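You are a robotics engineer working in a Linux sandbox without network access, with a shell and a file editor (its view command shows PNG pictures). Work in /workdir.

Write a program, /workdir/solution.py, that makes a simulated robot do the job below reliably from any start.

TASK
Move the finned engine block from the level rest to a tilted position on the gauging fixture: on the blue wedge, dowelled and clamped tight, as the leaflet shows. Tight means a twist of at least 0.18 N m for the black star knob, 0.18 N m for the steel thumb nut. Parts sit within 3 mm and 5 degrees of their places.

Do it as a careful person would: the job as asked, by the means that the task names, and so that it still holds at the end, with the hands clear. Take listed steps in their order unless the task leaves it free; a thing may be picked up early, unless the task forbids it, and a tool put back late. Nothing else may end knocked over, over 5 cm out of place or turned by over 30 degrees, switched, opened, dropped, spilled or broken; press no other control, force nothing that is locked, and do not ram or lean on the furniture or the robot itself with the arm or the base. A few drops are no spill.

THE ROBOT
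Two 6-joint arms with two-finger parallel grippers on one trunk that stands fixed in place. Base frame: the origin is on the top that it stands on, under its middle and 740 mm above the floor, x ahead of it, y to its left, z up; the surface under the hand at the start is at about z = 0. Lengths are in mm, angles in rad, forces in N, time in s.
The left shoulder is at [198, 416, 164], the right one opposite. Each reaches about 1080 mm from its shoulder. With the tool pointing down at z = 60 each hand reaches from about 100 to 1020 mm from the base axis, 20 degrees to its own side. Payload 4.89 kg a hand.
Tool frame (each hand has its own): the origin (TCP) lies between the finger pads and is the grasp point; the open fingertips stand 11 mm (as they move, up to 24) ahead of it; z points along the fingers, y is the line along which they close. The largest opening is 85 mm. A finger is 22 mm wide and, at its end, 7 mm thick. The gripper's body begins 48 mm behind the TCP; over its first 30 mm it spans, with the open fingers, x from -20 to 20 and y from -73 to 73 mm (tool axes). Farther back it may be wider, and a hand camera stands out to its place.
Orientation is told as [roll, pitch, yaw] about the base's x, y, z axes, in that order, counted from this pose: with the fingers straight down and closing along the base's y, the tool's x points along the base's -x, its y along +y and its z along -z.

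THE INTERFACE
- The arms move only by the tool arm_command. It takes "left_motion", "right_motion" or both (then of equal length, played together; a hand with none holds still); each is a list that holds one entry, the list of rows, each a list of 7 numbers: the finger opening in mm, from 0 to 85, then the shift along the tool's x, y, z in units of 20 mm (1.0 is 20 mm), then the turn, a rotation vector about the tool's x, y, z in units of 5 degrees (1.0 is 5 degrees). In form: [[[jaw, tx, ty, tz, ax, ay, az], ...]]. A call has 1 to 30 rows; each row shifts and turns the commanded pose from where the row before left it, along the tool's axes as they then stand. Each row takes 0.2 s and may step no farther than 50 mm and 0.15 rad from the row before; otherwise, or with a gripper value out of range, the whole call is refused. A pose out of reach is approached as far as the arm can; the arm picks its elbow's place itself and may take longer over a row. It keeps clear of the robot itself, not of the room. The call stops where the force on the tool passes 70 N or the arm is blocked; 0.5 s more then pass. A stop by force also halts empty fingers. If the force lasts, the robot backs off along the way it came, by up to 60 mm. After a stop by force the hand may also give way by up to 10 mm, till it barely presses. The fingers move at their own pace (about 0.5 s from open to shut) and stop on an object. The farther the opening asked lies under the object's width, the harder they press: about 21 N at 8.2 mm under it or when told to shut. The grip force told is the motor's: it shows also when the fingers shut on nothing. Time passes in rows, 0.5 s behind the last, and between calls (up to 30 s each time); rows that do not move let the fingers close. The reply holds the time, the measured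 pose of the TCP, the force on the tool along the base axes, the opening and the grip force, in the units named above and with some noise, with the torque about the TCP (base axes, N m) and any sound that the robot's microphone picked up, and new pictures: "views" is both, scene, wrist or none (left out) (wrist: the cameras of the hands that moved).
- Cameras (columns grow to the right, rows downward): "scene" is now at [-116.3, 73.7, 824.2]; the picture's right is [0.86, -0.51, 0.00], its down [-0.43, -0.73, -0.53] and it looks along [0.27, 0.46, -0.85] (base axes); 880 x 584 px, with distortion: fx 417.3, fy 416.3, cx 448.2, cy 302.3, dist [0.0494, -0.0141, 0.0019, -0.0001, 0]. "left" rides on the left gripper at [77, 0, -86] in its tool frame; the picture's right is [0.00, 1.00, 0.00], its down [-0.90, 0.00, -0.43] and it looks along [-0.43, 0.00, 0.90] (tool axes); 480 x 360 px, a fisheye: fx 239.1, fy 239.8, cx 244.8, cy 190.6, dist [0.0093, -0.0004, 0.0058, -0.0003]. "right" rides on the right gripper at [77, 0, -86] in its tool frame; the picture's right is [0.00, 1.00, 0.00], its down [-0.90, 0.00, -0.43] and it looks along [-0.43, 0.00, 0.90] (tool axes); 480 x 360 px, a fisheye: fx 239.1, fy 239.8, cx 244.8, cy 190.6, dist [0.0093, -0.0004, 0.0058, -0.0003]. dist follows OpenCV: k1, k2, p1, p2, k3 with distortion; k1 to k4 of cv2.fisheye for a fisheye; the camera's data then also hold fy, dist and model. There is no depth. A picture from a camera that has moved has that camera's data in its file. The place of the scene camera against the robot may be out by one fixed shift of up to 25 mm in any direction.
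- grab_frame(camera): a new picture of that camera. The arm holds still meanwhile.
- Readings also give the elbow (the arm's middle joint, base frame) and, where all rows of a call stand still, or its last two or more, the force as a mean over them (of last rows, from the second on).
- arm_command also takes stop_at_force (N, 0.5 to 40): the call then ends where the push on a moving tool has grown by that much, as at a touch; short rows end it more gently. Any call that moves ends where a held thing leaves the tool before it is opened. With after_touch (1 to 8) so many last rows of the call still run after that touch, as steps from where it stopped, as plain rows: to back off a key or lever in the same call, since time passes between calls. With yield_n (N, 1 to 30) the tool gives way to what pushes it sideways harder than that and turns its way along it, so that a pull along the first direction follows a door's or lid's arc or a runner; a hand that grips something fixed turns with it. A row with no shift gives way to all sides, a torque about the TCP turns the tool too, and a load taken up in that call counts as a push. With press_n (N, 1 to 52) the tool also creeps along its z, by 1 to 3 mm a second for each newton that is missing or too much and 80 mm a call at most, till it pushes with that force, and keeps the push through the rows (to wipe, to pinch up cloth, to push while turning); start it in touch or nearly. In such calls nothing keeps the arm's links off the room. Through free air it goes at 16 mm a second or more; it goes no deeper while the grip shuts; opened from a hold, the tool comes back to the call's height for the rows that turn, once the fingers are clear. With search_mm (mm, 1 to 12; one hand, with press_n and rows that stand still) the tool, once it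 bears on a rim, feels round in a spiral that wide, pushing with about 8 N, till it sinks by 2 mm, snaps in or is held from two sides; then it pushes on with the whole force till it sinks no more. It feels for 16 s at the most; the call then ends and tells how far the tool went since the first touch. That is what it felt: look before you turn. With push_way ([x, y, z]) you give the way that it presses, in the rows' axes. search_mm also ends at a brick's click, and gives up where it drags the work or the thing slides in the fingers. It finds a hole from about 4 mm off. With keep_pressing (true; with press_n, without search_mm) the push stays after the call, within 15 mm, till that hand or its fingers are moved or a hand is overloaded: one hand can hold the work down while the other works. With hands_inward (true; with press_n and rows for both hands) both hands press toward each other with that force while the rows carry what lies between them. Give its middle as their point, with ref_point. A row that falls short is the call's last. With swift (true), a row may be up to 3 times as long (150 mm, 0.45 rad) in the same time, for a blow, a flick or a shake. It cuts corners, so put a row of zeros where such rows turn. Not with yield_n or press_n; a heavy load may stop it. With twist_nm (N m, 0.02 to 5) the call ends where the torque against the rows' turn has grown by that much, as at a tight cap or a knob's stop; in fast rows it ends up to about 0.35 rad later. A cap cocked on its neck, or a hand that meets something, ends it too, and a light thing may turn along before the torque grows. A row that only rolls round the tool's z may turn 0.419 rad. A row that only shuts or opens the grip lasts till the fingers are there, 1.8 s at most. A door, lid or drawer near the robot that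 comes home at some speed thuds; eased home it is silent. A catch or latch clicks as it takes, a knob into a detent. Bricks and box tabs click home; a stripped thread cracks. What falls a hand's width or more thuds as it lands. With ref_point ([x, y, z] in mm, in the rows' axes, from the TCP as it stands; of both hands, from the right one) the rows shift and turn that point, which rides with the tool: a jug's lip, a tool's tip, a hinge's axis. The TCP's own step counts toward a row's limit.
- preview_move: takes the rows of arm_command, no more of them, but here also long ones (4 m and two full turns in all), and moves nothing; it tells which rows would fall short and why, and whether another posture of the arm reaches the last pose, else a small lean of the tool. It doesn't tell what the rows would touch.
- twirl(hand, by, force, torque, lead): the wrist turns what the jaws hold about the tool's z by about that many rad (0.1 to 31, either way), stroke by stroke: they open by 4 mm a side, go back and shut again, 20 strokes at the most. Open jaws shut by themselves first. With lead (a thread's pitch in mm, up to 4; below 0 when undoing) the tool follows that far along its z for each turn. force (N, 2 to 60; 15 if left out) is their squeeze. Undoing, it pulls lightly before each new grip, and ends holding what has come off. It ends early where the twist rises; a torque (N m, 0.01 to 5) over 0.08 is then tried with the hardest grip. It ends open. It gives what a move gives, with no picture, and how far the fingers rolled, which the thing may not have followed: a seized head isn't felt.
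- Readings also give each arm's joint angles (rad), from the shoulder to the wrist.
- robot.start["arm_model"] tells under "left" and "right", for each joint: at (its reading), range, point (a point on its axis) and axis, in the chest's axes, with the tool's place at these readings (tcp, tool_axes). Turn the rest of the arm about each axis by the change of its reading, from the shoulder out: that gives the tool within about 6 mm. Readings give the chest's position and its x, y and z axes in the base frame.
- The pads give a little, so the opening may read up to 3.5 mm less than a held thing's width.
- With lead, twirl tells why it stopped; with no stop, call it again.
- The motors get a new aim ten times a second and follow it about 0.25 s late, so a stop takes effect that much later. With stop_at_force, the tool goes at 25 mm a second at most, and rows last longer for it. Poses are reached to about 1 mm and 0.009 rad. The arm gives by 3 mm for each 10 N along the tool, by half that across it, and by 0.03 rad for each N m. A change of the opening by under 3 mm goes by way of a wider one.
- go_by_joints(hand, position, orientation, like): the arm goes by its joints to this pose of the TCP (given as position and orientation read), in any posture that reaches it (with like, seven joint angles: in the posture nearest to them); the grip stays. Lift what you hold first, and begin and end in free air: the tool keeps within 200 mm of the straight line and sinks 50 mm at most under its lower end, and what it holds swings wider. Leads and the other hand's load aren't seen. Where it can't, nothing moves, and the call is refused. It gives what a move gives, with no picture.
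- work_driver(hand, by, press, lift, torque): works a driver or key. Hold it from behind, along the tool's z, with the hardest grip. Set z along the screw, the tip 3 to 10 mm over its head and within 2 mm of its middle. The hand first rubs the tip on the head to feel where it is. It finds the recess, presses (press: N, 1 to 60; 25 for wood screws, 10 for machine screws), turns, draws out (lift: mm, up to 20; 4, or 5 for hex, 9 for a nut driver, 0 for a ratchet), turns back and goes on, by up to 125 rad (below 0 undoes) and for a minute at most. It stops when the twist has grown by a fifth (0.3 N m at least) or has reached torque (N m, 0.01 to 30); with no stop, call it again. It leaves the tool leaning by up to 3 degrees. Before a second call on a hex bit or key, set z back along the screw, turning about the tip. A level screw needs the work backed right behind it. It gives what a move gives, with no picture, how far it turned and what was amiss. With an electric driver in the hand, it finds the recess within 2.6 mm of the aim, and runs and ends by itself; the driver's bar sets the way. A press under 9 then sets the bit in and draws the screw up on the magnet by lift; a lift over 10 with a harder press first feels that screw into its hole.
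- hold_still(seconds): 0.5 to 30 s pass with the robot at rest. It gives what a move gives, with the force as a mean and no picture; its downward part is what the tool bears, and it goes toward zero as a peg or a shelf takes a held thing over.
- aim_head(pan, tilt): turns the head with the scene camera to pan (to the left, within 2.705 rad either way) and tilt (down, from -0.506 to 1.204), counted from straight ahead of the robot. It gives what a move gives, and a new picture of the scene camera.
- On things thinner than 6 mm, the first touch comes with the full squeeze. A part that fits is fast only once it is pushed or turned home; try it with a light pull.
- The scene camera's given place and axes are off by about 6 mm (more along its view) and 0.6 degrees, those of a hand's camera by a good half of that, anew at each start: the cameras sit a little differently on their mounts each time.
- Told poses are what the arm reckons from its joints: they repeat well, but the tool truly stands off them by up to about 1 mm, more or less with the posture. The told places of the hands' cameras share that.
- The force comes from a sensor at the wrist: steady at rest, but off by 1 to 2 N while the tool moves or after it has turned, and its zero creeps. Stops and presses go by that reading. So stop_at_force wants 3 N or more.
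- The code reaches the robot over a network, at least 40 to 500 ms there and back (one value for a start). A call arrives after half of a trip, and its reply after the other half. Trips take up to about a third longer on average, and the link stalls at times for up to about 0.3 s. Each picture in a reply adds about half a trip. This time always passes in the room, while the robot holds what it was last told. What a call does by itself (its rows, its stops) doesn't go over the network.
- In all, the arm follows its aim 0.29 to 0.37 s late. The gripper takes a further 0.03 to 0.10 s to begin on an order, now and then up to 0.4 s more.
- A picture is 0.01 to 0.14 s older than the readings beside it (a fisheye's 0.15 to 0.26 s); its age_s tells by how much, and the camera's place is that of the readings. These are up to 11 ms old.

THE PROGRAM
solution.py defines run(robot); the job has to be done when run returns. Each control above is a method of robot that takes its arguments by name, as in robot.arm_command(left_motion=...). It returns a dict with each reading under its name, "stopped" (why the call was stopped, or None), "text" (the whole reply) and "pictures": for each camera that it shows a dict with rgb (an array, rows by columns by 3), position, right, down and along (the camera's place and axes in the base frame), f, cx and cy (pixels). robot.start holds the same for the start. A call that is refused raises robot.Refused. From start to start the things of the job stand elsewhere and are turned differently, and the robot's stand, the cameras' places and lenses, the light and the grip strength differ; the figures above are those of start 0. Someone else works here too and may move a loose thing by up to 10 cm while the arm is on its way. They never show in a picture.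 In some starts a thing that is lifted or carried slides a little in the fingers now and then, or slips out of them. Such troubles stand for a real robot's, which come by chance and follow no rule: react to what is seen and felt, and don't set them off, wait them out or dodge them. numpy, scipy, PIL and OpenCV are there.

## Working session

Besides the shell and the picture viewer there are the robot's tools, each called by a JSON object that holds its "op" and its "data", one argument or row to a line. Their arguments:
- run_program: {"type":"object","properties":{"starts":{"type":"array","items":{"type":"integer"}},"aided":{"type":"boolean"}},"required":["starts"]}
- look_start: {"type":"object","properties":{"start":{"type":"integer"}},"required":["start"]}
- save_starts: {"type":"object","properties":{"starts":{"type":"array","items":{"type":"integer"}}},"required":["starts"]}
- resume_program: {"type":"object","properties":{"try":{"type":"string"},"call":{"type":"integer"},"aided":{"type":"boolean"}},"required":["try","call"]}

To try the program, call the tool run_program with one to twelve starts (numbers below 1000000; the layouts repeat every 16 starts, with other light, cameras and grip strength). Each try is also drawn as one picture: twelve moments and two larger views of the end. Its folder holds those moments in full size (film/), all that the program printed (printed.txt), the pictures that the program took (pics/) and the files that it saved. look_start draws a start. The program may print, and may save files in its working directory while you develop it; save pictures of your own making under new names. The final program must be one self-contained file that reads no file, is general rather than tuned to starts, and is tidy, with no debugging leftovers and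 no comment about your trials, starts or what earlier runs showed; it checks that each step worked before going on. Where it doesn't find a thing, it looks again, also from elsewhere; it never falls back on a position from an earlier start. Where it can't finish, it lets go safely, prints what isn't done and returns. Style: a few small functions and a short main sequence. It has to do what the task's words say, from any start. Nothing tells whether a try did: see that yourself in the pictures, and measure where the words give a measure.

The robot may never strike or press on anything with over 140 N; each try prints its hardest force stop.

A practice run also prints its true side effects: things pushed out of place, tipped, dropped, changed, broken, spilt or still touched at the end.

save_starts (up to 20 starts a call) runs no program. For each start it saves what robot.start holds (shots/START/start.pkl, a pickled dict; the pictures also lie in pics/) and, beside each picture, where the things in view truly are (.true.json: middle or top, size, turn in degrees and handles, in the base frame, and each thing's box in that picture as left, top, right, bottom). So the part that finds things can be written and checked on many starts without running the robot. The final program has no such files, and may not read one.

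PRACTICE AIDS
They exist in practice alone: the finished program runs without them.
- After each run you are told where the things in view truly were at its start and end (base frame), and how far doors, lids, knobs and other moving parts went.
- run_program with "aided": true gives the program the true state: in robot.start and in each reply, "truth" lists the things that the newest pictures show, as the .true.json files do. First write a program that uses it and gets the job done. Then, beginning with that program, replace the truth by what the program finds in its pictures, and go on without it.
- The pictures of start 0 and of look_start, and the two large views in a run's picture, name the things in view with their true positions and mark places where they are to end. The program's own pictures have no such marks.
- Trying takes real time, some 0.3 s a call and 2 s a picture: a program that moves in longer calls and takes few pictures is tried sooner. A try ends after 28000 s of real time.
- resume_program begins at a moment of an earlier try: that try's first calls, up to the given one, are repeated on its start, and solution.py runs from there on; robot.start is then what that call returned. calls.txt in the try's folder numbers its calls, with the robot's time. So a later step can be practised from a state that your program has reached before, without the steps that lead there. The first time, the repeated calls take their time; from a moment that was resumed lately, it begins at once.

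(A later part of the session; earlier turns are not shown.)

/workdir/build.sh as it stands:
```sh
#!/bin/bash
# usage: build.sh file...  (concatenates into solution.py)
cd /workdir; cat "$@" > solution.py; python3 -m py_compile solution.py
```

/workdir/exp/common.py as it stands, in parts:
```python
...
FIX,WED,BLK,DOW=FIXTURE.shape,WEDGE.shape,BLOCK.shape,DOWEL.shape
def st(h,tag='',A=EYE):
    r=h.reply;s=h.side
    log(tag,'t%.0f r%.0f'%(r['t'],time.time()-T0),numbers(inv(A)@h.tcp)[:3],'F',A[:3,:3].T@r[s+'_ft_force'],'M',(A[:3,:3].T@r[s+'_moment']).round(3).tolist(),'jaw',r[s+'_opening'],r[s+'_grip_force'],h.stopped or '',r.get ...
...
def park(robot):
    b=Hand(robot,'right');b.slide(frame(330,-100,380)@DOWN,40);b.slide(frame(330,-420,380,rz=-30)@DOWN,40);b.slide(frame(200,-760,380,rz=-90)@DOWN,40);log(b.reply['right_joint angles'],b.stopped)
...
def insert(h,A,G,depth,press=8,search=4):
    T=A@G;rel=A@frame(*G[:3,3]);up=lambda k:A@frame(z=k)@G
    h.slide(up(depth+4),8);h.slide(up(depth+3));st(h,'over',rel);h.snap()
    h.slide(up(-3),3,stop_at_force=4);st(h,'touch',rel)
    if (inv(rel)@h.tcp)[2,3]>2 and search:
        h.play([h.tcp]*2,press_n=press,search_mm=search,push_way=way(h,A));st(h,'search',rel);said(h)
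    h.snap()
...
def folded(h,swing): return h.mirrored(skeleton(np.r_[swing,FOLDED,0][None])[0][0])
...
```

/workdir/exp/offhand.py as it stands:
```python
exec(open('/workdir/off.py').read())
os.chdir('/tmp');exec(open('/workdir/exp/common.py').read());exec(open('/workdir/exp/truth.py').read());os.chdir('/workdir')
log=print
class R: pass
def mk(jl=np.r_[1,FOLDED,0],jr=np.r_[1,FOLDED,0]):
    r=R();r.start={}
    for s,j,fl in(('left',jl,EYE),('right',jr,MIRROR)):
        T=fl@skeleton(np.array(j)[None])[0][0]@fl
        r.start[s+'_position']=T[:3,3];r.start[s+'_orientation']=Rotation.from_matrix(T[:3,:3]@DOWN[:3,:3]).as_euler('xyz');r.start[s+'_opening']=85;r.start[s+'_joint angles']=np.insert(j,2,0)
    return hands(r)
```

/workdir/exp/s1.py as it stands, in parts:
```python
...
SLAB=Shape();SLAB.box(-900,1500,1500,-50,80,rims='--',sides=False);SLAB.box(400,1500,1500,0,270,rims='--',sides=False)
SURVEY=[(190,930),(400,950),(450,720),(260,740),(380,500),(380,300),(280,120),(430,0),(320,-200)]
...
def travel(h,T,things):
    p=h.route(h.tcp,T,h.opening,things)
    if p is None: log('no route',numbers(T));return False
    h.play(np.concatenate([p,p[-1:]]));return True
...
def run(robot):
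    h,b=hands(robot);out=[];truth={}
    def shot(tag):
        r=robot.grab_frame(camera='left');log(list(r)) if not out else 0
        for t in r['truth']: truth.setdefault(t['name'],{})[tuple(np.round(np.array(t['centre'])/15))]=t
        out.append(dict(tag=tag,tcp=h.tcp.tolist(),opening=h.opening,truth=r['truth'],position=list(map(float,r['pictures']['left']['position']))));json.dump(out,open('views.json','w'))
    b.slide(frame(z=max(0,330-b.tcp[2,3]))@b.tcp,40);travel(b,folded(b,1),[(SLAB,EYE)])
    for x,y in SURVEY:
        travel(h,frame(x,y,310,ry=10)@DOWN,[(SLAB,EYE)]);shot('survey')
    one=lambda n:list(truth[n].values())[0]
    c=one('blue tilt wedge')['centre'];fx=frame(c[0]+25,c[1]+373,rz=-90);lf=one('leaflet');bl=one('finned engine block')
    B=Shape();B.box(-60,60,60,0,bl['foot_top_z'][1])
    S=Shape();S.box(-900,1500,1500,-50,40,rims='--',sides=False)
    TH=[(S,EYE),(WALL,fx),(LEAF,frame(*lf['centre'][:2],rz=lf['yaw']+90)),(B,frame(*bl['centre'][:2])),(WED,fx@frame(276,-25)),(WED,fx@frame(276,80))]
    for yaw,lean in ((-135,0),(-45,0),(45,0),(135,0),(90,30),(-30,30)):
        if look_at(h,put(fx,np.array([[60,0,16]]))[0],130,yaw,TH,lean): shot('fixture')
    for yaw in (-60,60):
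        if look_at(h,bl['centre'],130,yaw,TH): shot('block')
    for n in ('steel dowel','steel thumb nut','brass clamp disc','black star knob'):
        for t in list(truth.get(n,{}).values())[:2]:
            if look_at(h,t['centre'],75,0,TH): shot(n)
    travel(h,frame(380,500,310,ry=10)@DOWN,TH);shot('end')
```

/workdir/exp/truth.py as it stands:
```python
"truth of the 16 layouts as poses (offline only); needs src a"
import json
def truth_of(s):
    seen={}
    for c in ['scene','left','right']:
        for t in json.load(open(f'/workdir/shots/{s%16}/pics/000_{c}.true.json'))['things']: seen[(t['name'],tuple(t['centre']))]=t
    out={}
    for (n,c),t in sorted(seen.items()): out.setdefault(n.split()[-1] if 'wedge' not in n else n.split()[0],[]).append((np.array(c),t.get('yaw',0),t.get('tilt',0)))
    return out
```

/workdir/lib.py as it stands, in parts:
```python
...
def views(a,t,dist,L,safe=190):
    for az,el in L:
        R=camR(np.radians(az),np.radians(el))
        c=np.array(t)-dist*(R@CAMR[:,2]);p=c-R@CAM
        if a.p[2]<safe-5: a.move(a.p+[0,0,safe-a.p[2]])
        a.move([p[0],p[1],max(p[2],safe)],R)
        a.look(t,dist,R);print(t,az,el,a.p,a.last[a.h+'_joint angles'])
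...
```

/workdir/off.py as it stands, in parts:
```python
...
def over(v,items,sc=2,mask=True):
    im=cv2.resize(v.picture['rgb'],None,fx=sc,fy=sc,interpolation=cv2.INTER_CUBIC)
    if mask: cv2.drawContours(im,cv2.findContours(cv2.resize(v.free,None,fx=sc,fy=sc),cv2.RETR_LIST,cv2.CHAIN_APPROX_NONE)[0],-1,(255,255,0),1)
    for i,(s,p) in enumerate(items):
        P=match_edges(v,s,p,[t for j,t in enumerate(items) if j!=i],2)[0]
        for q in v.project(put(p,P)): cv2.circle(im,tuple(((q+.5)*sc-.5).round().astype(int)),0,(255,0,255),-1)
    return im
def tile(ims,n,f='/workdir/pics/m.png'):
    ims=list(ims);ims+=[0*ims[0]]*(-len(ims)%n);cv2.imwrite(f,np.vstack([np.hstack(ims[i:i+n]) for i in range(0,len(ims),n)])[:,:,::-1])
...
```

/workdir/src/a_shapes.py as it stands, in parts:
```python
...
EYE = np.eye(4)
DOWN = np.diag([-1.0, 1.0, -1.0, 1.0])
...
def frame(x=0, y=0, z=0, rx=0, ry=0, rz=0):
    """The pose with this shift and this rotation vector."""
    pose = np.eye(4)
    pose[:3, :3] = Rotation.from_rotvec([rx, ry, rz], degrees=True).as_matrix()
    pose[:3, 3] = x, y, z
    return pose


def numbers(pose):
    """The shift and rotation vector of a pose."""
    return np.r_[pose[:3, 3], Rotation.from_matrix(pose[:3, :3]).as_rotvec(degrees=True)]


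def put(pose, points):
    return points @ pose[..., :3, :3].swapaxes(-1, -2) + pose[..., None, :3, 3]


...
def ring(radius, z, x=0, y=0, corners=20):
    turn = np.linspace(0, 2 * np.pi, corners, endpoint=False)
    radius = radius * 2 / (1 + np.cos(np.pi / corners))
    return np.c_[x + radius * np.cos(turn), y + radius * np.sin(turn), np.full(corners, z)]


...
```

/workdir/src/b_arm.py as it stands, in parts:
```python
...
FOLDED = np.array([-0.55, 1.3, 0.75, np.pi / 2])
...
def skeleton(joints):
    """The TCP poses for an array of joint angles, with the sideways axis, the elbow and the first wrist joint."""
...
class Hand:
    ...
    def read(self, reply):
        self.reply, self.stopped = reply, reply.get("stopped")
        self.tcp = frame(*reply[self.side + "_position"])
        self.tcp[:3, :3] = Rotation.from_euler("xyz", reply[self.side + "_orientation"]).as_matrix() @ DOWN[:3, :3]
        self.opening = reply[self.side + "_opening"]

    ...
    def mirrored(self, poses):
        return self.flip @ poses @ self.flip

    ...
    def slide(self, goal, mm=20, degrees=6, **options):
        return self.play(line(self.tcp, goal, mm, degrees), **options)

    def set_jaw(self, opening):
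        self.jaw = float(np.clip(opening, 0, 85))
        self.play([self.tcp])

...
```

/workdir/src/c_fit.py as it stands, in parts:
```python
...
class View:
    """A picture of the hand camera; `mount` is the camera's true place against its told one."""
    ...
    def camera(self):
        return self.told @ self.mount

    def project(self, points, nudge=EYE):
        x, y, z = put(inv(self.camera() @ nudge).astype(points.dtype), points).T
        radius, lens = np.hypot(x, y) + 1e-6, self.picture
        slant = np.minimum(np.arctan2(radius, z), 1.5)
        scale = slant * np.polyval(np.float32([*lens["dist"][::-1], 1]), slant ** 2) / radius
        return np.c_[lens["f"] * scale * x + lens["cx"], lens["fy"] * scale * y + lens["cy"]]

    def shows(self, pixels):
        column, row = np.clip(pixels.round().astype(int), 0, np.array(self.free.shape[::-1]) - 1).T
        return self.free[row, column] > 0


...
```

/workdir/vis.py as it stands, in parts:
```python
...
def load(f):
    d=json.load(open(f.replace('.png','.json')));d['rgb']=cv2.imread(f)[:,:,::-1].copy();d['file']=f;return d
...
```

```bash
cd /workdir
cat > exp/data.py <<'E'
"loader for survey runs"
RUNS={int(d.split('start')[1]):d for d in sorted(glob.glob('/workdir/runs/03[01]_start*'))}
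def data(s):
    d=RUNS[s];J=json.load(open(d+'/views.json'));F=sorted(glob.glob(d+'/pics/*_left.png'))[1:];V={}
    for j,f in zip(J,F):
        p=json.load(open(f.replace('.png','.json')));p['rgb']=cv2.imread(f)[:,:,::-1].copy();assert np.allclose(p['position'],j['position'])
        v=View(p,np.array(j['tcp']),j['opening']);v.file=f;v.truth=j['truth'];V.setdefault(j['tag'].split()[-1],[]).append(v)
    return V
def fx_of(s):
    c=truth_of(s)['blue'][0][0];return frame(c[0]+25,c[1]+373,rz=-90)
E
cat > /tmp/t.py <<'E'
exec(open('/workdir/exp/offhand.py').read());exec(open('/workdir/exp/data.py').read())
for s in RUNS: print(s,{k:len(v) for k,v in data(s).items()},open(RUNS[s]+'/log.txt').read().count('no route'),[data(s)['survey'][0].picture[k] for k in('f','cx','cy')])
V=data(20)
for k in V:
    print(k,[[ (t['centre'],t['yaw']) for t in v.truth if 'block' in t['name']] for v in V[k]])
tile([v.picture['rgb'] for v in V['fixture']],3)
E
python3 /tmp/t.py
```

```text
16 {'survey': 9, 'fixture': 6, 'block': 2, 'dowel': 2, 'nut': 1, 'disc': 1, 'knob': 1, 'end': 1} 0 [239.1, 244.8, 190.6]
17 {'survey': 9, 'fixture': 6, 'block': 2, 'dowel': 2, 'nut': 1, 'disc': 1, 'knob': 1, 'end': 1} 0 [239.1, 244.8, 190.6]
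18 {'survey': 9, 'fixture': 6, 'block': 2, 'dowel': 2, 'nut': 1, 'disc': 1, 'knob': 1, 'end': 1} 0 [239.1, 244.8, 190.6]
19 {'survey': 9, 'fixture': 6, 'block': 2, 'dowel': 2, 'nut': 1, 'disc': 1, 'knob': 1, 'end': 1} 0 [239.1, 244.8, 190.6]
20 {'survey': 9, 'fixture': 6, 'block': 2, 'dowel': 1, 'nut': 1, 'disc': 1, 'knob': 1, 'end': 1} 0 [239.1, 244.8, 190.6]
22 {'survey': 9, 'fixture': 6, 'block': 2, 'dowel': 2, 'nut': 1, 'disc': 1, 'knob': 1, 'end': 1} 0 [239.1, 244.8, 190.6]
24 {'survey': 9, 'fixture': 6, 'block': 2, 'dowel': 2, 'nut': 1, 'disc': 1, 'knob': 1, 'end': 1} 1 [239.1, 244.8, 190.6]
26 {'survey': 9, 'fixture': 6, 'block': 2, 'dowel': 2, 'nut': 1, 'disc': 1, 'knob': 1, 'end': 1} 0 [239.1, 244.8, 190.6]
27 {'survey': 9, 'fixture': 6, 'block': 2, 'dowel': 2, 'nut': 1, 'disc': 1, 'knob': 1, 'end': 1} 0 [239.1, 244.8, 190.6]
28 {'survey': 9, 'fixture': 6, 'block': 2, 'dowel': 2, 'nut': 1, 'disc': 1, 'knob': 1, 'end': 1} 0 [239.1, 244.8, 190.6]
31 {'survey': 9, 'fixture': 6, 'block': 2, 'dowel': 2, 'nut': 1, 'disc': 1, 'knob': 1, 'end': 1} 0 [239.1, 244.8, 190.6]
survey [[([262.0, 455.0, 55.0], -68.0)], [([262.0, 455.0, 55.0], -68.0)], [([262.0, 455.0, 55.0], -68.0)], [([262.0, 455.0, 55.0], -68.0)], [([262.0, 455.0, 55.0], -68.0)], [([262.0, 455.0, 55.0], -68.0)], [([262.0, 455.0, 55.0], -68.0)], [([262.0, 455.0, 55.0], -68.0)], [([262.0, 455.0, 55.0], -68.0)]]
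fixture [[([262.0, 455.0, 55.0], -68.0)], [([262.0, 455.0, 55.0], -68.0)], [([262.0, 455.0, 55.0], -68.0)], [([262.0, 455.0, 55.0], -68.0)], [([262.0, 455.0, 55.0], -68.0)], [([262.0, 455.0, 55.0], -68.0)]]
block [[([262.0, 455.0, 55.0], -68.0)], [([262.0, 455.0, 55.0], -68.0)]]
dowel [[([262.0, 455.0, 55.0], -68.0)]]
nut [[([262.0, 455.0, 55.0], -68.0)]]
disc [[([262.0, 455.0, 55.0], -68.0)]]
knob [[([262.0, 455.0, 55.0], -68.0)]]
end [[([262.0, 455.0, 55.0], -68.0)]]
```

View /workdir/pics/m.png

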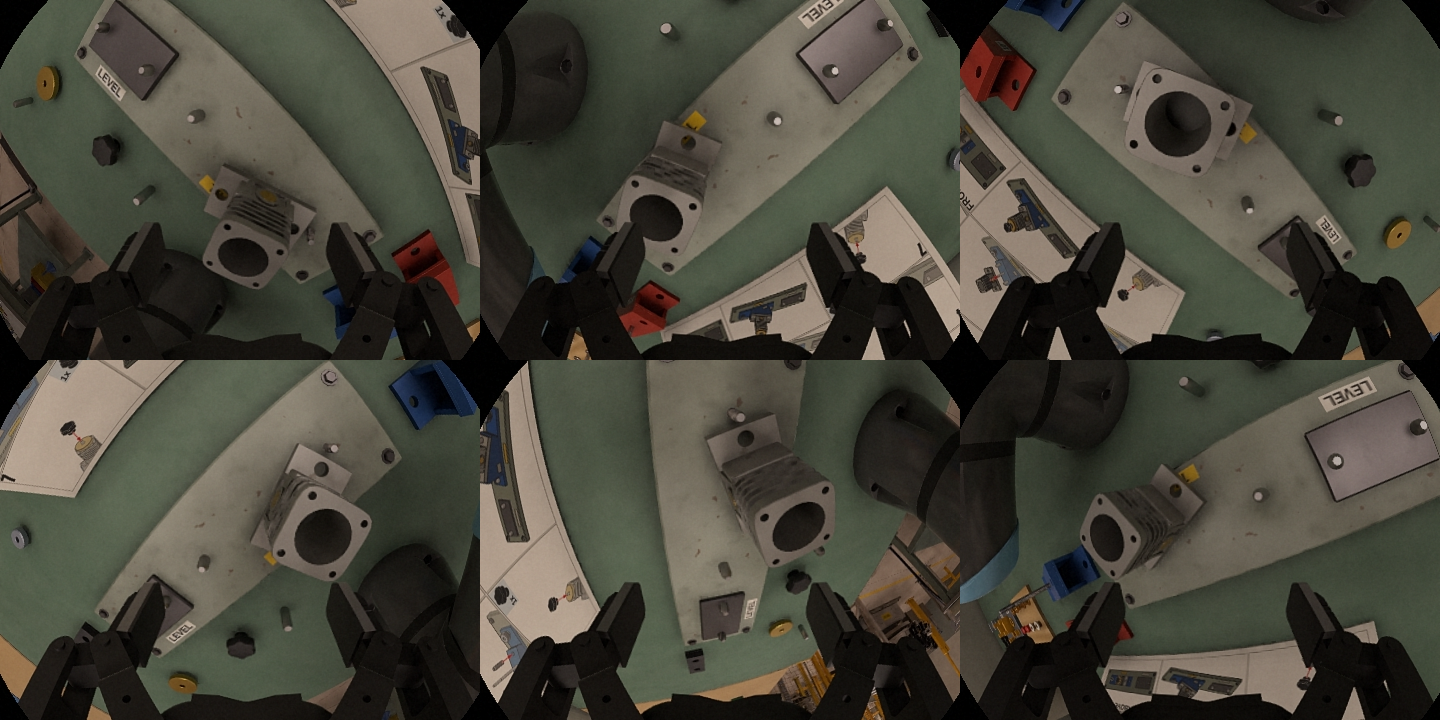

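```bash
cd /workdir; cat > /tmp/t.py <<'E'
exec(open('/workdir/exp/offhand.py').read());exec(open('/workdir/exp/data.py').read())
for s in RUNS:
    V=data(s);f=fx_of(s);c,y,t=truth_of(s)['block'][0];bl=frame(*c,rz=y)@frame(z=-39)
    for sub in ([0,1,2,3,4,5],[0,1,2,3]):
        View.mount=EYE;t0=time.time()
        p,sh=fit(FIX,f,[V['fixture'][i] for i in sub],(5,5,2,.2,.2,1),others=[(BLK,bl)],reaches=(8,6,4,3,2,1.5,1.5),calibrate=True)
        print(s,'%.2f'%sh,numbers(inv(f)@p),numbers(View.mount),'%.1fs'%(time.time()-t0))
E
python3 /tmp/t.py
```

```text
16 0.74 [ 1.16 -0.53  0.02 -0.03  0.06  0.32] [ 1.51 -0.35  3.83  0.01  0.01 -0.41] 0.3s
16 0.74 [ 1.11 -0.7  -0.36 -0.07  0.05  0.51] [ 1.53 -0.93  4.09 -0.08  0.05 -0.63] 0.2s
17 0.75 [ 0.02  0.89 -0.79 -0.12  0.11  0.28] [-0.02  2.09 -7.61 -0.19  0.03  0.03] 0.3s
17 0.74 [ 0.03  0.74 -0.21 -0.16  0.12  0.44] [-0.37  2.31 -8.12 -0.19  0.11 -0.15] 0.2s
18 0.80 [ 0.63  0.2  -0.26 -0.05  0.17  0.21] [ 2.85  0.32 -0.54 -0.27 -0.29 -0.04] 0.3s
18 0.78 [ 0.56 -0.37 -0.98 -0.01  0.15  0.75] [ 1.87 -0.26  0.   -0.35  0.03 -0.5 ] 0.2s
19 0.78 [ 1.16  0.83 -1.02 -0.01 -0.04  0.29] [ 0.21  0.17 -1.13 -0.06  0.2  -0.63] 0.3s
19 0.79 [ 1.17  0.85 -0.54 -0.08 -0.06  0.31] [-0.2   0.32 -1.62 -0.08  0.27 -0.65] 0.2s
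20 0.82 [-1.19  0.7  -0.65 -0.01  0.03 -0.41] [ 0.4   3.39  3.69 -0.38 -0.18  0.24] 0.3s
20 0.82 [-1.18  0.52 -0.69 -0.04  0.02 -0.24] [ 0.16  3.29  3.65 -0.4  -0.08  0.07] 0.2s
22 0.79 [ 0.22  1.17 -0.84 -0.03  0.06 -0.11] [ 1.35  2.6  -4.7   0.05  0.16  0.33] 0.3s
22 0.79 [ 0.23  1.03 -0.97 -0.03  0.05  0.03] [ 1.08  2.48 -4.65  0.04  0.24  0.21] 0.2s
24 0.53 [ 0.56 -0.33  0.08  0.01 -0.02  0.11] [-3.91 -3.82 -4.15 -0.41  0.51  0.27] 0.3s
24 0.54 [ 1.26 -1.36  0.   -0.   -0.01  0.01] [-5.22 -4.34 -4.47 -0.36  0.55  0.37] 0.2s
26 0.75 [ 0.81  1.47 -0.22  0.03  0.15 -0.21] [-0.18  1.79 -7.27  0.11 -0.27  0.39] 0.3s
26 0.76 [ 0.77  1.   -1.28 -0.09  0.16  0.26] [-0.88  1.03 -6.32  0.06 -0.05 -0.04] 0.2s
27 0.71 [-0.6  -0.73 -0.    0.02 -0.03  0.03] [ 3.89  5.91  4.66 -0.11  0.14 -0.19] 0.3s
27 0.72 [-0.68 -0.93 -1.92 -0.07 -0.02  0.18] [ 2.93  5.07  6.55 -0.1   0.38 -0.32] 0.2s
28 0.75 [-1.12  1.09 -1.16 -0.04  0.11  0.  ] [-1.66  1.44  0.9  -0.36  0.17 -0.29] 0.3s
28 0.76 [-1.18  0.58 -2.3  -0.11  0.11  0.47] [-2.57  1.03  2.11 -0.34  0.45 -0.69] 0.2s
31 0.78 [ 1.45  0.26 -0.51 -0.06  0.12  0.01] [ 1.92 -2.1  -3.74 -0.13  0.37  0.16] 0.3s
31 0.75 [ 1.42  0.22 -0.11 -0.04  0.11  0.04] [ 1.68 -1.81 -4.15 -0.12  0.43  0.12] 0.2s
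```

```bash
cd /workdir; cat > /tmp/t.py <<'E'
exec(open('/workdir/exp/offhand.py').read());exec(open('/workdir/exp/data.py').read())
import pickle
M={};S={}
for s in RUNS:
    V=data(s);f=fx_of(s);T=truth_of(s);c,y,t=T['block'][0];bl=frame(*c,rz=y)@frame(z=-39)
    View.mount=EYE
    p,sh=fit(FIX,f,V['fixture']+V['survey'],(5,5,.5,.1,.1,1),others=[(BLK,bl)],reaches=(8,6,4,3,2,1.5,1.5),calibrate=True)
    print(s,'%.2f'%sh,numbers(inv(f)@p),numbers(View.mount));M[s]=(View.mount,p)
    ben=np.median([np.median(v.image[v.free>0],0) for v in V['survey']],0)
    pts={'nut':put(frame(*T['nut'][0][0][:2]),ring(10,17)),'disc':put(frame(*T['disc'][0][0][:2]),ring(15,15)),'knob':put(frame(*T['knob'][0][0][:2]),ring(8,26)),
     'dtop':put(frame(*T['dowel'][0][0][:2]),ring(.5,36)),'dmid':put(frame(*T['dowel'][0][0][:2]),ring(.5,16)),'block':put(bl,ring(24,70)),'plate':put(p,ring(30,16,60)),'pad':put(p,ring(15,24,-105)),
     'blue':put(p@frame(276,-25),ring(15,8,140)),'red':put(p@frame(276,80),ring(15,8,140)),'bench':put(p,ring(30,0,-500)),'bench2':put(p,ring(10,0,120,-90)),'leaf':put(frame(*T['leaflet'][0][0]),ring(40,0))}
    for k,P in pts.items():
        for v in V['survey']:
            px=v.project(P);r=P.mean(0)-v.camera()[:3,3]
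            if v.shows(px).all() and -r[2]/norm(r)>.7:
                c=np.median(v.image[px[:,1].round().astype(int),px[:,0].round().astype(int)],0)-ben;S.setdefault(k,[]).append([c[0]-c[1],c[2]-c[1],c[1]])
    S.setdefault('abs',[]).append([ben[0]-ben[1],ben[2]-ben[1],ben[1]])
pickle.dump(M,open('/workdir/exp/mounts.pkl','wb'))
for k,c in S.items(): print('%6s'%k,len(c),*[np.percentile(np.array(c)[:,i],[2,15,50,85,98]) for i in range(3)])
E
python3 /tmp/t.py
```

```text
16 0.70 [ 1.33 -0.23  0.25 -0.04  0.01  0.05] [ 1.24 -0.82  3.35 -0.15  0.05 -0.08]Traceback (most recent call last):
  File "/tmp/t.py", line 12, in <module>
    'blue':put(p@frame(276,-25),ring(15,8,140)),'red':put(p@frame(276,80),ring(15,8,140)),'bench':put(p,ring(30,0,-500)),'bench2':put(p,ring(10,0,120,-90)),'leaf':put(frame(*T['leaflet'][0][0]),ring(40,0))}
                                                                                                                                                                              ~^^^^^^^^^^^
KeyError: 'leaflet'
```

```bash
cd /workdir; python3 - <<'E'
s=open('/workdir/exp/truth.py').read()
s+='''
import glob
_t=truth_of
def truth_of(s):
    T=_t(s)
    for f in glob.glob('/workdir/runs/03[01]_start%d/views.json'%(s%16+16)):
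        seen={(t['name'],tuple(t['centre'])):t for v in json.load(open(f))[:9] for t in v['truth']}
        new={}
        for (n,c),t in sorted(seen.items()): new.setdefault(n.split()[-1] if 'wedge' not in n else n.split()[0],[]).append((np.array(c),t.get('yaw',0),t.get('tilt',0)))
        T.update(new)
    return T
'''
open('/workdir/exp/truth.py','w').write(s)
E
python3 /tmp/t.py
```

```text
16 0.70 [ 1.33 -0.23  0.25 -0.04  0.01  0.05] [ 1.24 -0.82  3.35 -0.15  0.05 -0.08]
17 0.75 [ 0.16  1.15 -0.21 -0.04  0.07  0.06] [-0.14  2.54 -8.23 -0.15  0.03  0.25]
18 0.78 [ 0.75  0.45 -0.09 -0.03  0.09 -0.02] [ 2.73  0.07 -1.   -0.38 -0.3   0.26]
19 0.77 [ 1.23  1.12 -0.6  -0.04 -0.02  0.04] [ 0.04 -0.32 -1.55 -0.23  0.2  -0.36]
20 0.79 [-1.12  0.35 -0.36  0.03  0.02 -0.06] [-0.29  3.42  3.28 -0.42  0.05 -0.06]
22 0.80 [ 0.26  1.18 -0.56  0.    0.06 -0.06] [ 0.98  2.84 -4.93  0.08  0.26  0.34]
24 0.52 [-0.23  0.49  0.01 -0.04 -0.03 -0.08] [-0.8   0.69 -2.24  0.17  0.18  0.38]
26 0.75 [ 0.94  1.27  0.05  0.01  0.07 -0.03] [-1.14  1.96 -7.86  0.09 -0.03  0.31]
27 0.68 [-0.5  -0.7   0.11  0.01 -0.02  0.01] [ 3.    5.96  4.78 -0.11  0.34 -0.06]
28 0.75 [-0.99  1.1  -0.52 -0.03  0.07  0.06] [-2.28  2.13  0.13 -0.29  0.32 -0.25]
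31 0.77 [ 1.49  0.22 -0.24  0.    0.07  0.06] [ 2.28 -2.25 -4.2  -0.21  0.31  0.08]
   nut 51 [0.09 0.09 0.1  0.11 0.11] [0.11 0.17 0.18 0.2  0.23] [-0.03  0.17  0.31  0.48  0.64]
  disc 47 [0.06 0.13 0.3  0.31 0.33] [-0.52 -0.51 -0.49 -0.29  0.1 ] [-0.19  0.17  0.3   0.55  0.68]
  knob 50 [0.12 0.14 0.14 0.15 0.16] [0.1  0.11 0.13 0.14 0.17] [-0.69 -0.54 -0.4  -0.28 -0.09]
  dtop 42 [0.04 0.1  0.12 0.14 0.15] [0.04 0.09 0.11 0.15 0.22] [-0.43  0.23  0.42  0.57  0.68]
  dmid 51 [-0.03 -0.02 -0.    0.07  0.12] [-0.02 -0.    0.02  0.08  0.21] [-0.58 -0.49 -0.38 -0.15  0.36]
 block 48 [0.12 0.14 0.14 0.15 0.16] [0.05 0.07 0.09 0.11 0.13] [-0.4  -0.21  0.07  0.35  0.43]
 plate 57 [0.1  0.11 0.11 0.12 0.14] [0.04 0.04 0.06 0.09 0.1 ] [-0.23  0.16  0.23  0.29  0.33]
   pad 67 [0.13 0.15 0.16 0.17 0.18] [0.07 0.12 0.13 0.15 0.18] [-0.49 -0.18 -0.04  0.23  0.38]
  blue 48 [-0.17 -0.15 -0.11 -0.06 -0.02] [0.43 0.47 0.49 0.51 0.54] [-0.41 -0.32 -0.19 -0.12 -0.03]
   red 48 [0.68 0.72 0.78 0.83 0.87] [0.01 0.02 0.04 0.05 0.08] [-0.61 -0.55 -0.4  -0.24 -0.18]
 bench 43 [-0.03 -0.03 -0.01 -0.    0.01] [-0.01 -0.    0.01  0.03  0.06] [-0.06 -0.01  0.05  0.09  0.15]
bench2 56 [-0.02 -0.01 -0.    0.    0.02] [-0.01 -0.    0.01  0.03  0.06] [-0.46 -0.28 -0.12 -0.05  0.  ]
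   abs 11 [-0.14 -0.12 -0.11 -0.06 -0.05] [-0.22 -0.2  -0.13 -0.09 -0.07] [4.74 4.89 4.98 5.05 5.17]
  leaf 6 [0.15 0.15 0.15 0.16 0.16] [0.07 0.09 0.1  0.11 0.11] [-0.31 -0.31 -0.26 -0.02  0.47]
```

```bash
cd /workdir; cat > /tmp/t.py <<'E'
exec(open('/workdir/exp/offhand.py').read());exec(open('/workdir/exp/data.py').read())
s=24;V=data(s);f=fx_of(s);T=truth_of(s);c,y,t=T['block'][0];bl=frame(*c,rz=y)@frame(z=-39)
for r in ((8,6,4,3,2,1.5,1.5),(12,12,8,8,6,6,4,4,3,3,2,1.5,1.5)):
    View.mount=EYE
    p,sh=fit(FIX,f,V['fixture']+V['survey'],(5,5,.5,.1,.1,1),others=[(BLK,bl)],reaches=r,calibrate=True)
    print(s,'%.2f'%sh,numbers(inv(f)@p),numbers(View.mount))
print([v.picture['age_s'] for v in V['fixture']])
tile([over(v,[(FIX,p),(BLK,bl)],1,False) for v in V['fixture']],3)
E
python3 /tmp/t.py; head -30 runs/031_start24/calls.txt | tr '\n' ';'
```

```text
24 0.52 [-0.23  0.49  0.01 -0.04 -0.03 -0.08] [-0.81  0.68 -2.24  0.17  0.18  0.38]
24 0.52 [-0.25  0.48  0.01 -0.04 -0.03 -0.08] [-0.79  0.66 -2.24  0.17  0.18  0.38]
[0.198, 0.206, 0.204, 0.203, 0.211, 0.199]
1 1.1 s arm_command;2 5.5 s arm_command;3 7.8 s arm_command;4 8.2 s grab_frame;5 11.0 s arm_command;6 11.5 s grab_frame;7 15.4 s arm_command;8 15.8 s grab_frame;9 19.6 s arm_command;10 20.0 s grab_frame;11 22.5 s arm_command;12 22.9 s grab_frame;13 24.4 s arm_command;14 24.8 s grab_frame;15 26.3 s arm_command;16 26.7 s grab_frame;17 28.2 s arm_command;18 28.6 s grab_frame;19 30.1 s arm_command;20 31.4 s arm_command;21 31.8 s grab_frame;22 33.3 s arm_command;23 33.8 s grab_frame;24 35.3 s arm_command;25 35.7 s grab_frame;26 37.2 s arm_command;27 37.6 s grab_frame;28 39.1 s arm_command;29 39.6 s grab_frame;30 41.1 s arm_command;
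```

View /workdir/pics/m.png

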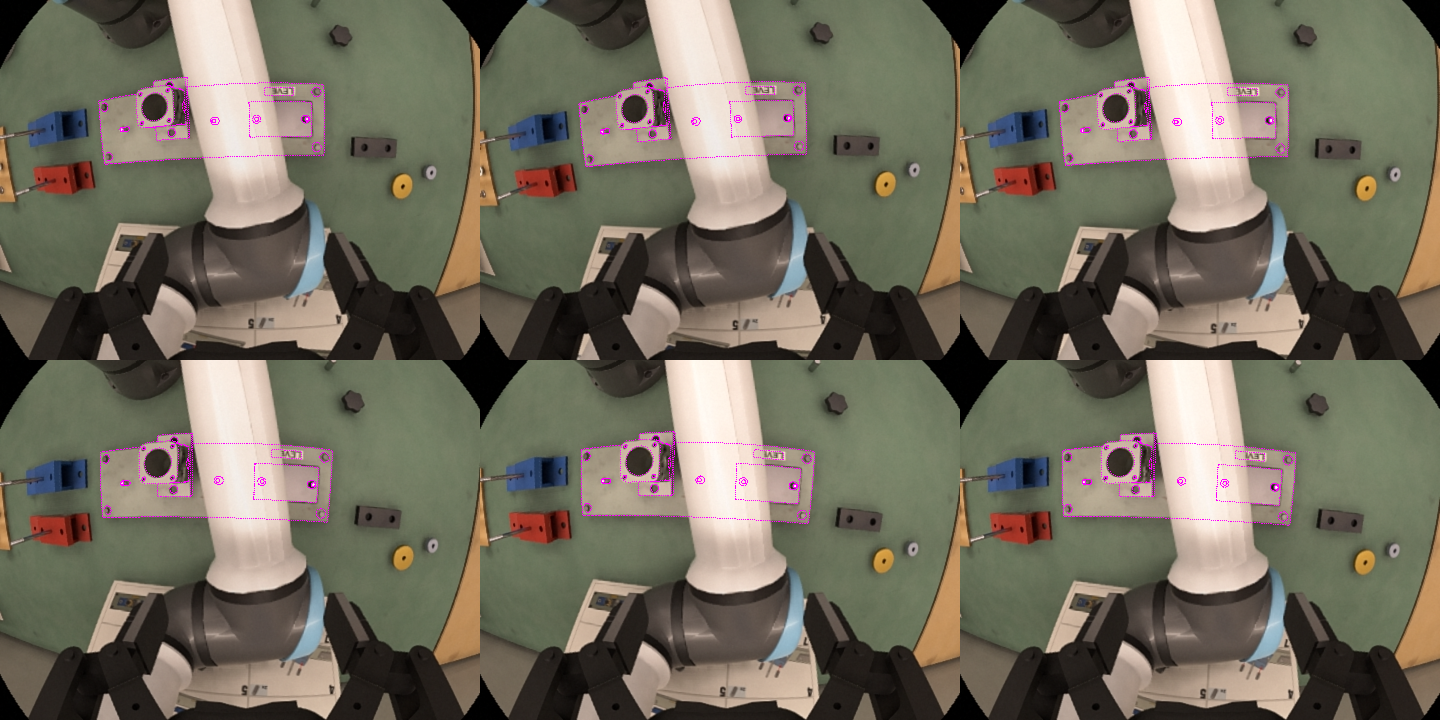

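```bash
cd /workdir; cat runs/031_start24/log.txt; python3 - <<'E'
import json,numpy as np,pickle
np.set_printoptions(suppress=True,precision=2,linewidth=170)
for v in json.load(open('/workdir/runs/031_start24/views.json')): T=np.array(v['tcp']);print(v['tag'],T[:3,3],T[:3,2])
d=pickle.load(open('/workdir/shots/8/start.pkl','rb'));print(d['left_joint angles'],d['right_joint angles'])
E
```

```text
['stopped', 'text', 'taken', 'truth', 'pictures']
no route [ 51.43 713.43  86.52   0.   161.28  24.24]
survey [190.4 930.2 309.5] [-0.17 -0.   -0.98]
survey [382.9 949.6 310.5] [-0.17  0.01 -0.99]
survey [450.  719.5 310.4] [-0.17  0.   -0.99]
survey [259.6 739.5 310. ] [-0.18 -0.01 -0.98]
survey [350.8 615.5 309.8] [-0.17 -0.   -0.99]
survey [350.6 615.7 309.9] [-0.16 -0.   -0.99]
survey [352.6 614.9 309.7] [-0.16 -0.   -0.99]
survey [354.5 614.8 309.8] [-0.17 -0.02 -0.99]
survey [354.4 613.2 309.7] [-0.16 -0.02 -0.99]
fixture [353.9 612.7 307.6] [-0.16 -0.02 -0.99]
fixture [352.1 611.3 304.7] [-0.15 -0.02 -0.99]
fixture [350.  609.8 301.1] [-0.15 -0.02 -0.99]
fixture [348.1 609.1 298.1] [-0.15 -0.03 -0.99]
fixture [347.6 607.6 296.1] [-0.15 -0.03 -0.99]
fixture [348.1 607.9 295. ] [-0.15 -0.03 -0.99]
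block [347.  607.1 294. ] [-0.15 -0.03 -0.99]
block [347.1 607.  293.2] [-0.15 -0.03 -0.99]
steel dowel [346.3 607.9 293.2] [-0.15 -0.03 -0.99]
steel dowel [347.2 608.4 293.2] [-0.15 -0.03 -0.99]
steel thumb nut [354.7 626.2 290.8] [-0.14 -0.04 -0.99]
brass clamp disc [358.6 635.3 288.9] [-0.13 -0.04 -0.99]
black star knob [358.  636.  288.7] [-0.13 -0.04 -0.99]
end [366.9 610.9 293. ] [-0.14 -0.03 -0.99]
[-1.243, 0.012, 0.0, 1.663, 1.676, 1.571, -1.243] [0.764, 0.194, 0.0, 1.325, 1.518, 1.571, 0.763]
```

View /workdir/runs/031_start24/film.png

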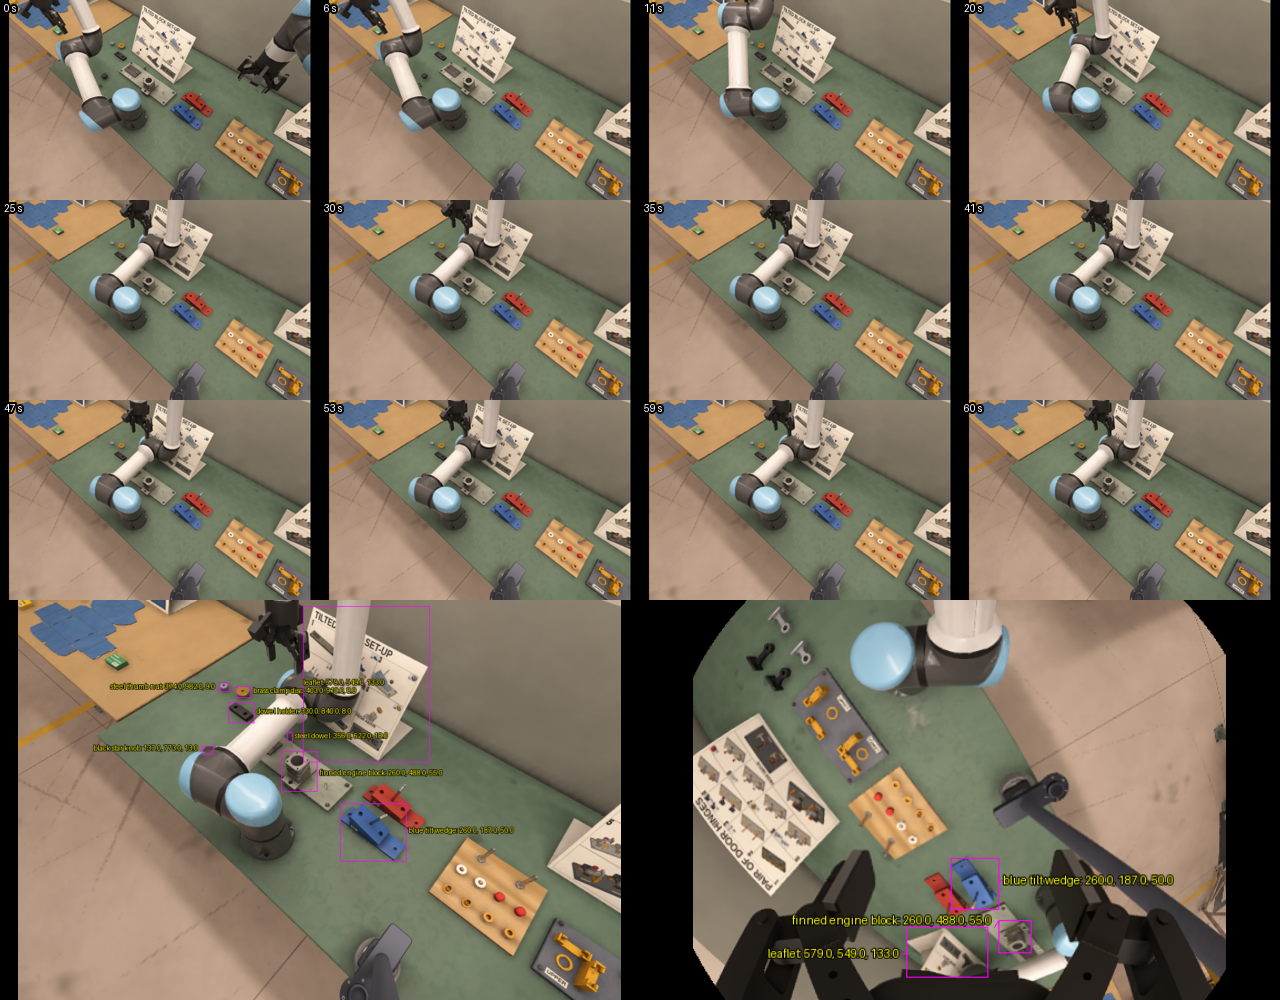

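{"op": "save_starts", "data": {
  "starts": [24,32,33,34,35,36,37,38,39,40,41,42,43,44,45,46,47,56,72,88]
}}

```text
shots/24: start.pkl, pics/000_scene.true.json, pics/000_right.true.json, pics/000_left.true.json
shots/32: start.pkl, pics/000_scene.true.json, pics/000_right.true.json, pics/000_left.true.json
shots/33: start.pkl, pics/000_scene.true.json, pics/000_right.true.json, pics/000_left.true.json
shots/34: start.pkl, pics/000_scene.true.json, pics/000_right.true.json, pics/000_left.true.json
shots/35: start.pkl, pics/000_scene.true.json, pics/000_right.true.json, pics/000_left.true.json
shots/36: start.pkl, pics/000_scene.true.json, pics/000_right.true.json, pics/000_left.true.json
shots/37: start.pkl, pics/000_scene.true.json, pics/000_right.true.json, pics/000_left.true.json
shots/38: start.pkl, pics/000_scene.true.json, pics/000_right.true.json, pics/000_left.true.json
shots/39: start.pkl, pics/000_scene.true.json, pics/000_right.true.json, pics/000_left.true.json
shots/40: start.pkl, pics/000_scene.true.json, pics/000_right.true.json, pics/000_left.true.json
shots/41: start.pkl, pics/000_scene.true.json, pics/000_right.true.json, pics/000_left.true.json
shots/42: start.pkl, pics/000_scene.true.json, pics/000_right.true.json, pics/000_left.true.json
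shots/43: start.pkl, pics/000_scene.true.json, pics/000_right.true.json, pics/000_left.true.json
shots/44: start.pkl, pics/000_scene.true.json, pics/000_right.true.json, pics/000_left.true.json
shots/45: start.pkl, pics/000_scene.true.json, pics/000_right.true.json, pics/000_left.true.json
shots/46: start.pkl, pics/000_scene.true.json, pics/000_right.true.json, pics/000_left.true.json
shots/47: start.pkl, pics/000_scene.true.json, pics/000_right.true.json, pics/000_left.true.json
shots/56: start.pkl, pics/000_scene.true.json, pics/000_right.true.json, pics/000_left.true.json
shots/72: start.pkl, pics/000_scene.true.json, pics/000_right.true.json, pics/000_left.true.json
shots/88: start.pkl, pics/000_scene.true.json, pics/000_right.true.json, pics/000_left.true.json
```

```bash
cd /workdir; python3 - <<'E'
import pickle,os
for s in sorted(map(int,os.listdir('shots'))):
    d=pickle.load(open(f'/workdir/shots/{s}/start.pkl','rb'));print(s,[round(x) for x in d['left_position']],[round(x,2) for x in d['left_joint angles']],[round(x,2) for x in d['right_joint angles']])
d=pickle.load(open('/workdir/shots/24/start.pkl','rb'));print(d['arm_model']['left'])
E
```

```text
0 [208, 919, 255] [-1.54, 0.05, 0.0, 1.75, 1.8, 1.57, -1.54] [0.69, 0.11, 0.0, 1.52, 1.63, 1.57, 0.69]
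1 [208, 916, 321] [-1.54, 0.02, 0.0, 1.62, 1.64, 1.57, -1.54] [0.62, 0.28, 0.0, 1.41, 1.69, 1.57, 0.62]
2 [208, 916, 283] [-1.54, 0.03, 0.0, 1.7, 1.73, 1.57, -1.54] [0.56, 0.21, 0.0, 1.48, 1.69, 1.57, 0.56]
3 [350, 900, 354] [-1.27, 0.12, 0.0, 1.42, 1.54, 1.57, -1.27] [0.71, 0.13, 0.0, 1.52, 1.65, 1.57, 0.71]
4 [345, 840, 293] [-1.24, 0.0, 0.0, 1.71, 1.71, 1.57, -1.24] [0.62, 0.27, 0.0, 1.44, 1.72, 1.57, 0.62]
5 [346, 844, 340] [-1.24, 0.0, 0.0, 1.58, 1.59, 1.57, -1.24] [0.69, 0.1, 0.0, 1.52, 1.62, 1.57, 0.69]
6 [207, 920, 297] [-1.54, 0.04, 0.0, 1.66, 1.7, 1.57, -1.54] [0.61, 0.27, 0.0, 1.51, 1.78, 1.57, 0.61]
7 [208, 914, 318] [-1.54, 0.02, 0.0, 1.63, 1.65, 1.57, -1.54] [0.69, 0.35, 0.0, 1.19, 1.54, 1.57, 0.69]
8 [346, 845, 306] [-1.24, 0.01, 0.0, 1.66, 1.68, 1.57, -1.24] [0.76, 0.19, 0.0, 1.32, 1.52, 1.57, 0.76]
9 [207, 925, 276] [-1.54, 0.05, 0.0, 1.7, 1.75, 1.57, -1.55] [0.74, 0.17, 0.0, 1.54, 1.7, 1.57, 0.74]
10 [208, 921, 305] [-1.54, 0.04, 0.0, 1.64, 1.68, 1.57, -1.54] [0.71, 0.13, 0.0, 1.49, 1.62, 1.57, 0.71]
11 [208, 912, 353] [-1.54, 0.01, 0.0, 1.55, 1.56, 1.57, -1.54] [0.6, 0.25, 0.0, 1.45, 1.71, 1.57, 0.6]
12 [206, 928, 326] [-1.55, 0.05, 0.0, 1.57, 1.62, 1.57, -1.55] [0.71, 0.13, 0.0, 1.41, 1.54, 1.57, 0.71]
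13 [207, 916, 276] [-1.54, 0.03, 0.0, 1.72, 1.75, 1.57, -1.54] [0.61, 0.25, 0.0, 1.41, 1.66, 1.57, 0.61]
14 [208, 915, 317] [-1.54, 0.02, 0.0, 1.63, 1.65, 1.57, -1.54] [0.61, 0.27, 0.0, 1.5, 1.77, 1.57, 0.61]
15 [208, 914, 347] [-1.54, 0.02, 0.0, 1.56, 1.57, 1.57, -1.54] [0.61, 0.26, 0.0, 1.45, 1.71, 1.57, 0.61]
24 [84, 864, 345] [1.93, -1.47, 0.0, 1.2, -0.26, 1.57, 1.93] [0.71, 0.13, 0.0, 1.48, 1.61, 1.57, 0.71]
32 [207, 925, 340] [-1.54, 0.04, 0.0, 1.55, 1.59, 1.57, -1.54] [0.68, 0.34, 0.0, 1.15, 1.49, 1.57, 0.68]
33 [208, 919, 300] [-1.54, 0.03, 0.0, 1.66, 1.69, 1.57, -1.54] [0.72, 0.14, 0.0, 1.51, 1.65, 1.57, 0.72]
34 [207, 921, 282] [-1.54, 0.04, 0.0, 1.69, 1.74, 1.57, -1.54] [0.71, 0.13, 0.0, 1.45, 1.58, 1.57, 0.71]
35 [350, 892, 341] [-1.26, 0.11, 0.0, 1.47, 1.58, 1.57, -1.26] [0.6, 0.26, 0.0, 1.52, 1.78, 1.57, 0.6]
36 [346, 844, 332] [-1.24, 0.0, 0.0, 1.61, 1.61, 1.57, -1.24] [0.56, 0.21, 0.0, 1.54, 1.75, 1.57, 0.56]
37 [346, 843, 276] [-1.24, 0.02, 0.0, 1.74, 1.76, 1.57, -1.24] [0.62, 0.28, 0.0, 1.44, 1.72, 1.57, 0.62]
38 [206, 927, 337] [-1.55, 0.04, 0.0, 1.55, 1.59, 1.57, -1.55] [0.68, 0.33, 0.0, 1.18, 1.51, 1.57, 0.68]
39 [207, 922, 351] [-1.54, 0.03, 0.0, 1.53, 1.56, 1.57, -1.55] [0.61, 0.51, 0.0, 1.17, 1.68, 1.57, 0.61]
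40 [345, 841, 346] [-1.24, -0.0, 0.0, 1.58, 1.57, 1.57, -1.24] [0.63, 0.29, 0.0, 1.44, 1.73, 1.57, 0.63]
41 [208, 921, 320] [-1.54, 0.03, 0.0, 1.61, 1.64, 1.57, -1.54] [0.62, 0.27, 0.0, 1.4, 1.68, 1.57, 0.62]
42 [208, 911, 341] [-1.54, 0.01, 0.0, 1.58, 1.58, 1.57, -1.54] [0.69, 0.35, 0.0, 1.19, 1.54, 1.57, 0.69]
43 [208, 914, 309] [-1.54, 0.02, 0.0, 1.65, 1.67, 1.57, -1.54] [0.68, 0.34, 0.0, 1.18, 1.52, 1.57, 0.68]
44 [206, 930, 314] [-1.55, 0.05, 0.0, 1.6, 1.66, 1.57, -1.55] [0.7, 0.12, 0.0, 1.42, 1.54, 1.57, 0.7]
45 [208, 914, 270] [-1.54, 0.03, 0.0, 1.74, 1.77, 1.57, -1.54] [0.75, 0.18, 0.0, 1.44, 1.61, 1.57, 0.75]
46 [208, 919, 350] [-1.54, 0.02, 0.0, 1.54, 1.56, 1.57, -1.54] [0.73, 0.16, 0.0, 1.46, 1.61, 1.57, 0.73]
47 [208, 914, 328] [-1.54, 0.01, 0.0, 1.6, 1.62, 1.57, -1.54] [0.61, 0.26, 0.0, 1.43, 1.69, 1.57, 0.61]
56 [344, 840, 345] [-1.24, -0.01, 0.0, 1.58, 1.57, 1.57, -1.24] [0.6, 0.25, 0.0, 1.47, 1.72, 1.57, 0.6]
72 [346, 843, 313] [-1.24, 0.01, 0.0, 1.65, 1.66, 1.57, -1.24] [0.68, 0.34, 0.0, 1.24, 1.58, 1.57, 0.68]
88 [84, 865, 271] [1.93, -1.64, 0.0, 1.38, -0.26, 1.57, 1.93] [0.68, 0.34, 0.0, 1.25, 1.58, 1.57, 0.68]
{'at': [1.93173, -1.46608, 0.0, 1.20393, -0.26215, 1.57062, 1.93173], 'range': [[-2.96706, 2.96706], [-1.65806, 1.95477], [0.0, 0.0], [0.03491, 2.86234], [-1.15192, 4.76475], [-2.96706, 2.96706], [-3.05433, 3.05433]], 'point': [[60.0, 420.0, 0.0], [-69.1, 468.7, 0.0], [-69.1, 468.7, 0.0], [202.7, 817.9, 44.4], [238.6, 913.0, 423.0], [119.8, 957.8, 423.0], [84.5, 864.3, 323.1]], 'axis': [[0.0, 0.0, -1.0], [0.9356, -0.3532, 0.0], [0.0, 0.0, 0.0], [0.9356, -0.3532, 0.0], [-0.9356, 0.3532, 0.0], [-0.3532, -0.9356, 0.0001], [0.0002, 0.0001, 1.0]], 'slides': [False, False, False, False, False, False, False], 'tcp': [84.4, 864.3, 181.0], 'tool_axes': [[-1.0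, 0.0001, 0.0002], [0.0001, 1.0, -0.0001], [-0.0002, -0.0001, -1.0]]}
```

```bash
cd /workdir
python3 - <<'E'
import json,glob
for f in sorted(glob.glob('/workdir/runs/03[01]*/views.json')):
    S={}
    for i,v in enumerate(json.load(open(f))):
        for t in v['truth']:
            if t['name'] in('dowel holder','black star knob','steel thumb nut','brass clamp disc','finned engine block','blue tilt wedge','leaflet','red tilt wedge'): S.setdefault(t['name'],{}).setdefault(tuple(t['centre']),i)
    print(f[-18:-11],{k:v for k,v in S.items() if len(v)>1})
s=open('/workdir/src/b_arm.py').read()
s=s.replace('''    def set_jaw(self''','''    def park(self):
        """Fold the arm up by its joints, from whatever posture it is in."""
        start, goal = self.joints(), np.r_[1, FOLDED, 0]
        for joints in np.linspace(start, goal, int(abs(goal - start)[:4].max() / 0.7) + 2)[1:]:
            tcp = self.mirrored(skeleton(joints[None])[0][0])
            orientation = Rotation.from_matrix((tcp @ DOWN)[:3, :3]).as_euler("xyz")
            self.read(self.robot.go_by_joints(hand=self.side, position=tcp[:3, 3].tolist(), orientation=orientation.tolist(),
                                              like=np.insert(joints, 2, 0).tolist()))

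    def set_jaw(self''')
open('/workdir/src/b_arm.py','w').write(s)
s=open('/workdir/exp/s1.py').read()
s=s.replace("b.slide(frame(z=max(0,330-b.tcp[2,3]))@b.tcp,40);travel(b,folded(b,1),[(SLAB,EYE)])","b.park();st(b);log(b.joints());h.park();st(h);log(h.joints())").replace("in SURVEY:","in SURVEY[::-1]:")
open('/workdir/exp/s1.py','w').write(s)
E
./build.sh src/a_shapes.py src/b_arm.py src/d_parts.py exp/common.py exp/s1.py
```

```text
start16 {}
start17 {}
start18 {}
start19 {}
start20 {}
start22 {}
start24 {'leaflet': {(501.0, 604.0, 133.0): 1, (519.0, 592.0, 133.0): 2, (572.0, 550.0, 133.0): 4, (573.0, 550.0, 133.0): 10, (575.0, 549.0, 133.0): 11, (576.0, 550.0, 133.0): 12, (577.0, 549.0, 133.0): 13, (578.0, 549.0, 133.0): 14, (579.0, 549.0, 133.0): 15}}
start26 {}
start27 {}
start28 {}
start31 {}
```

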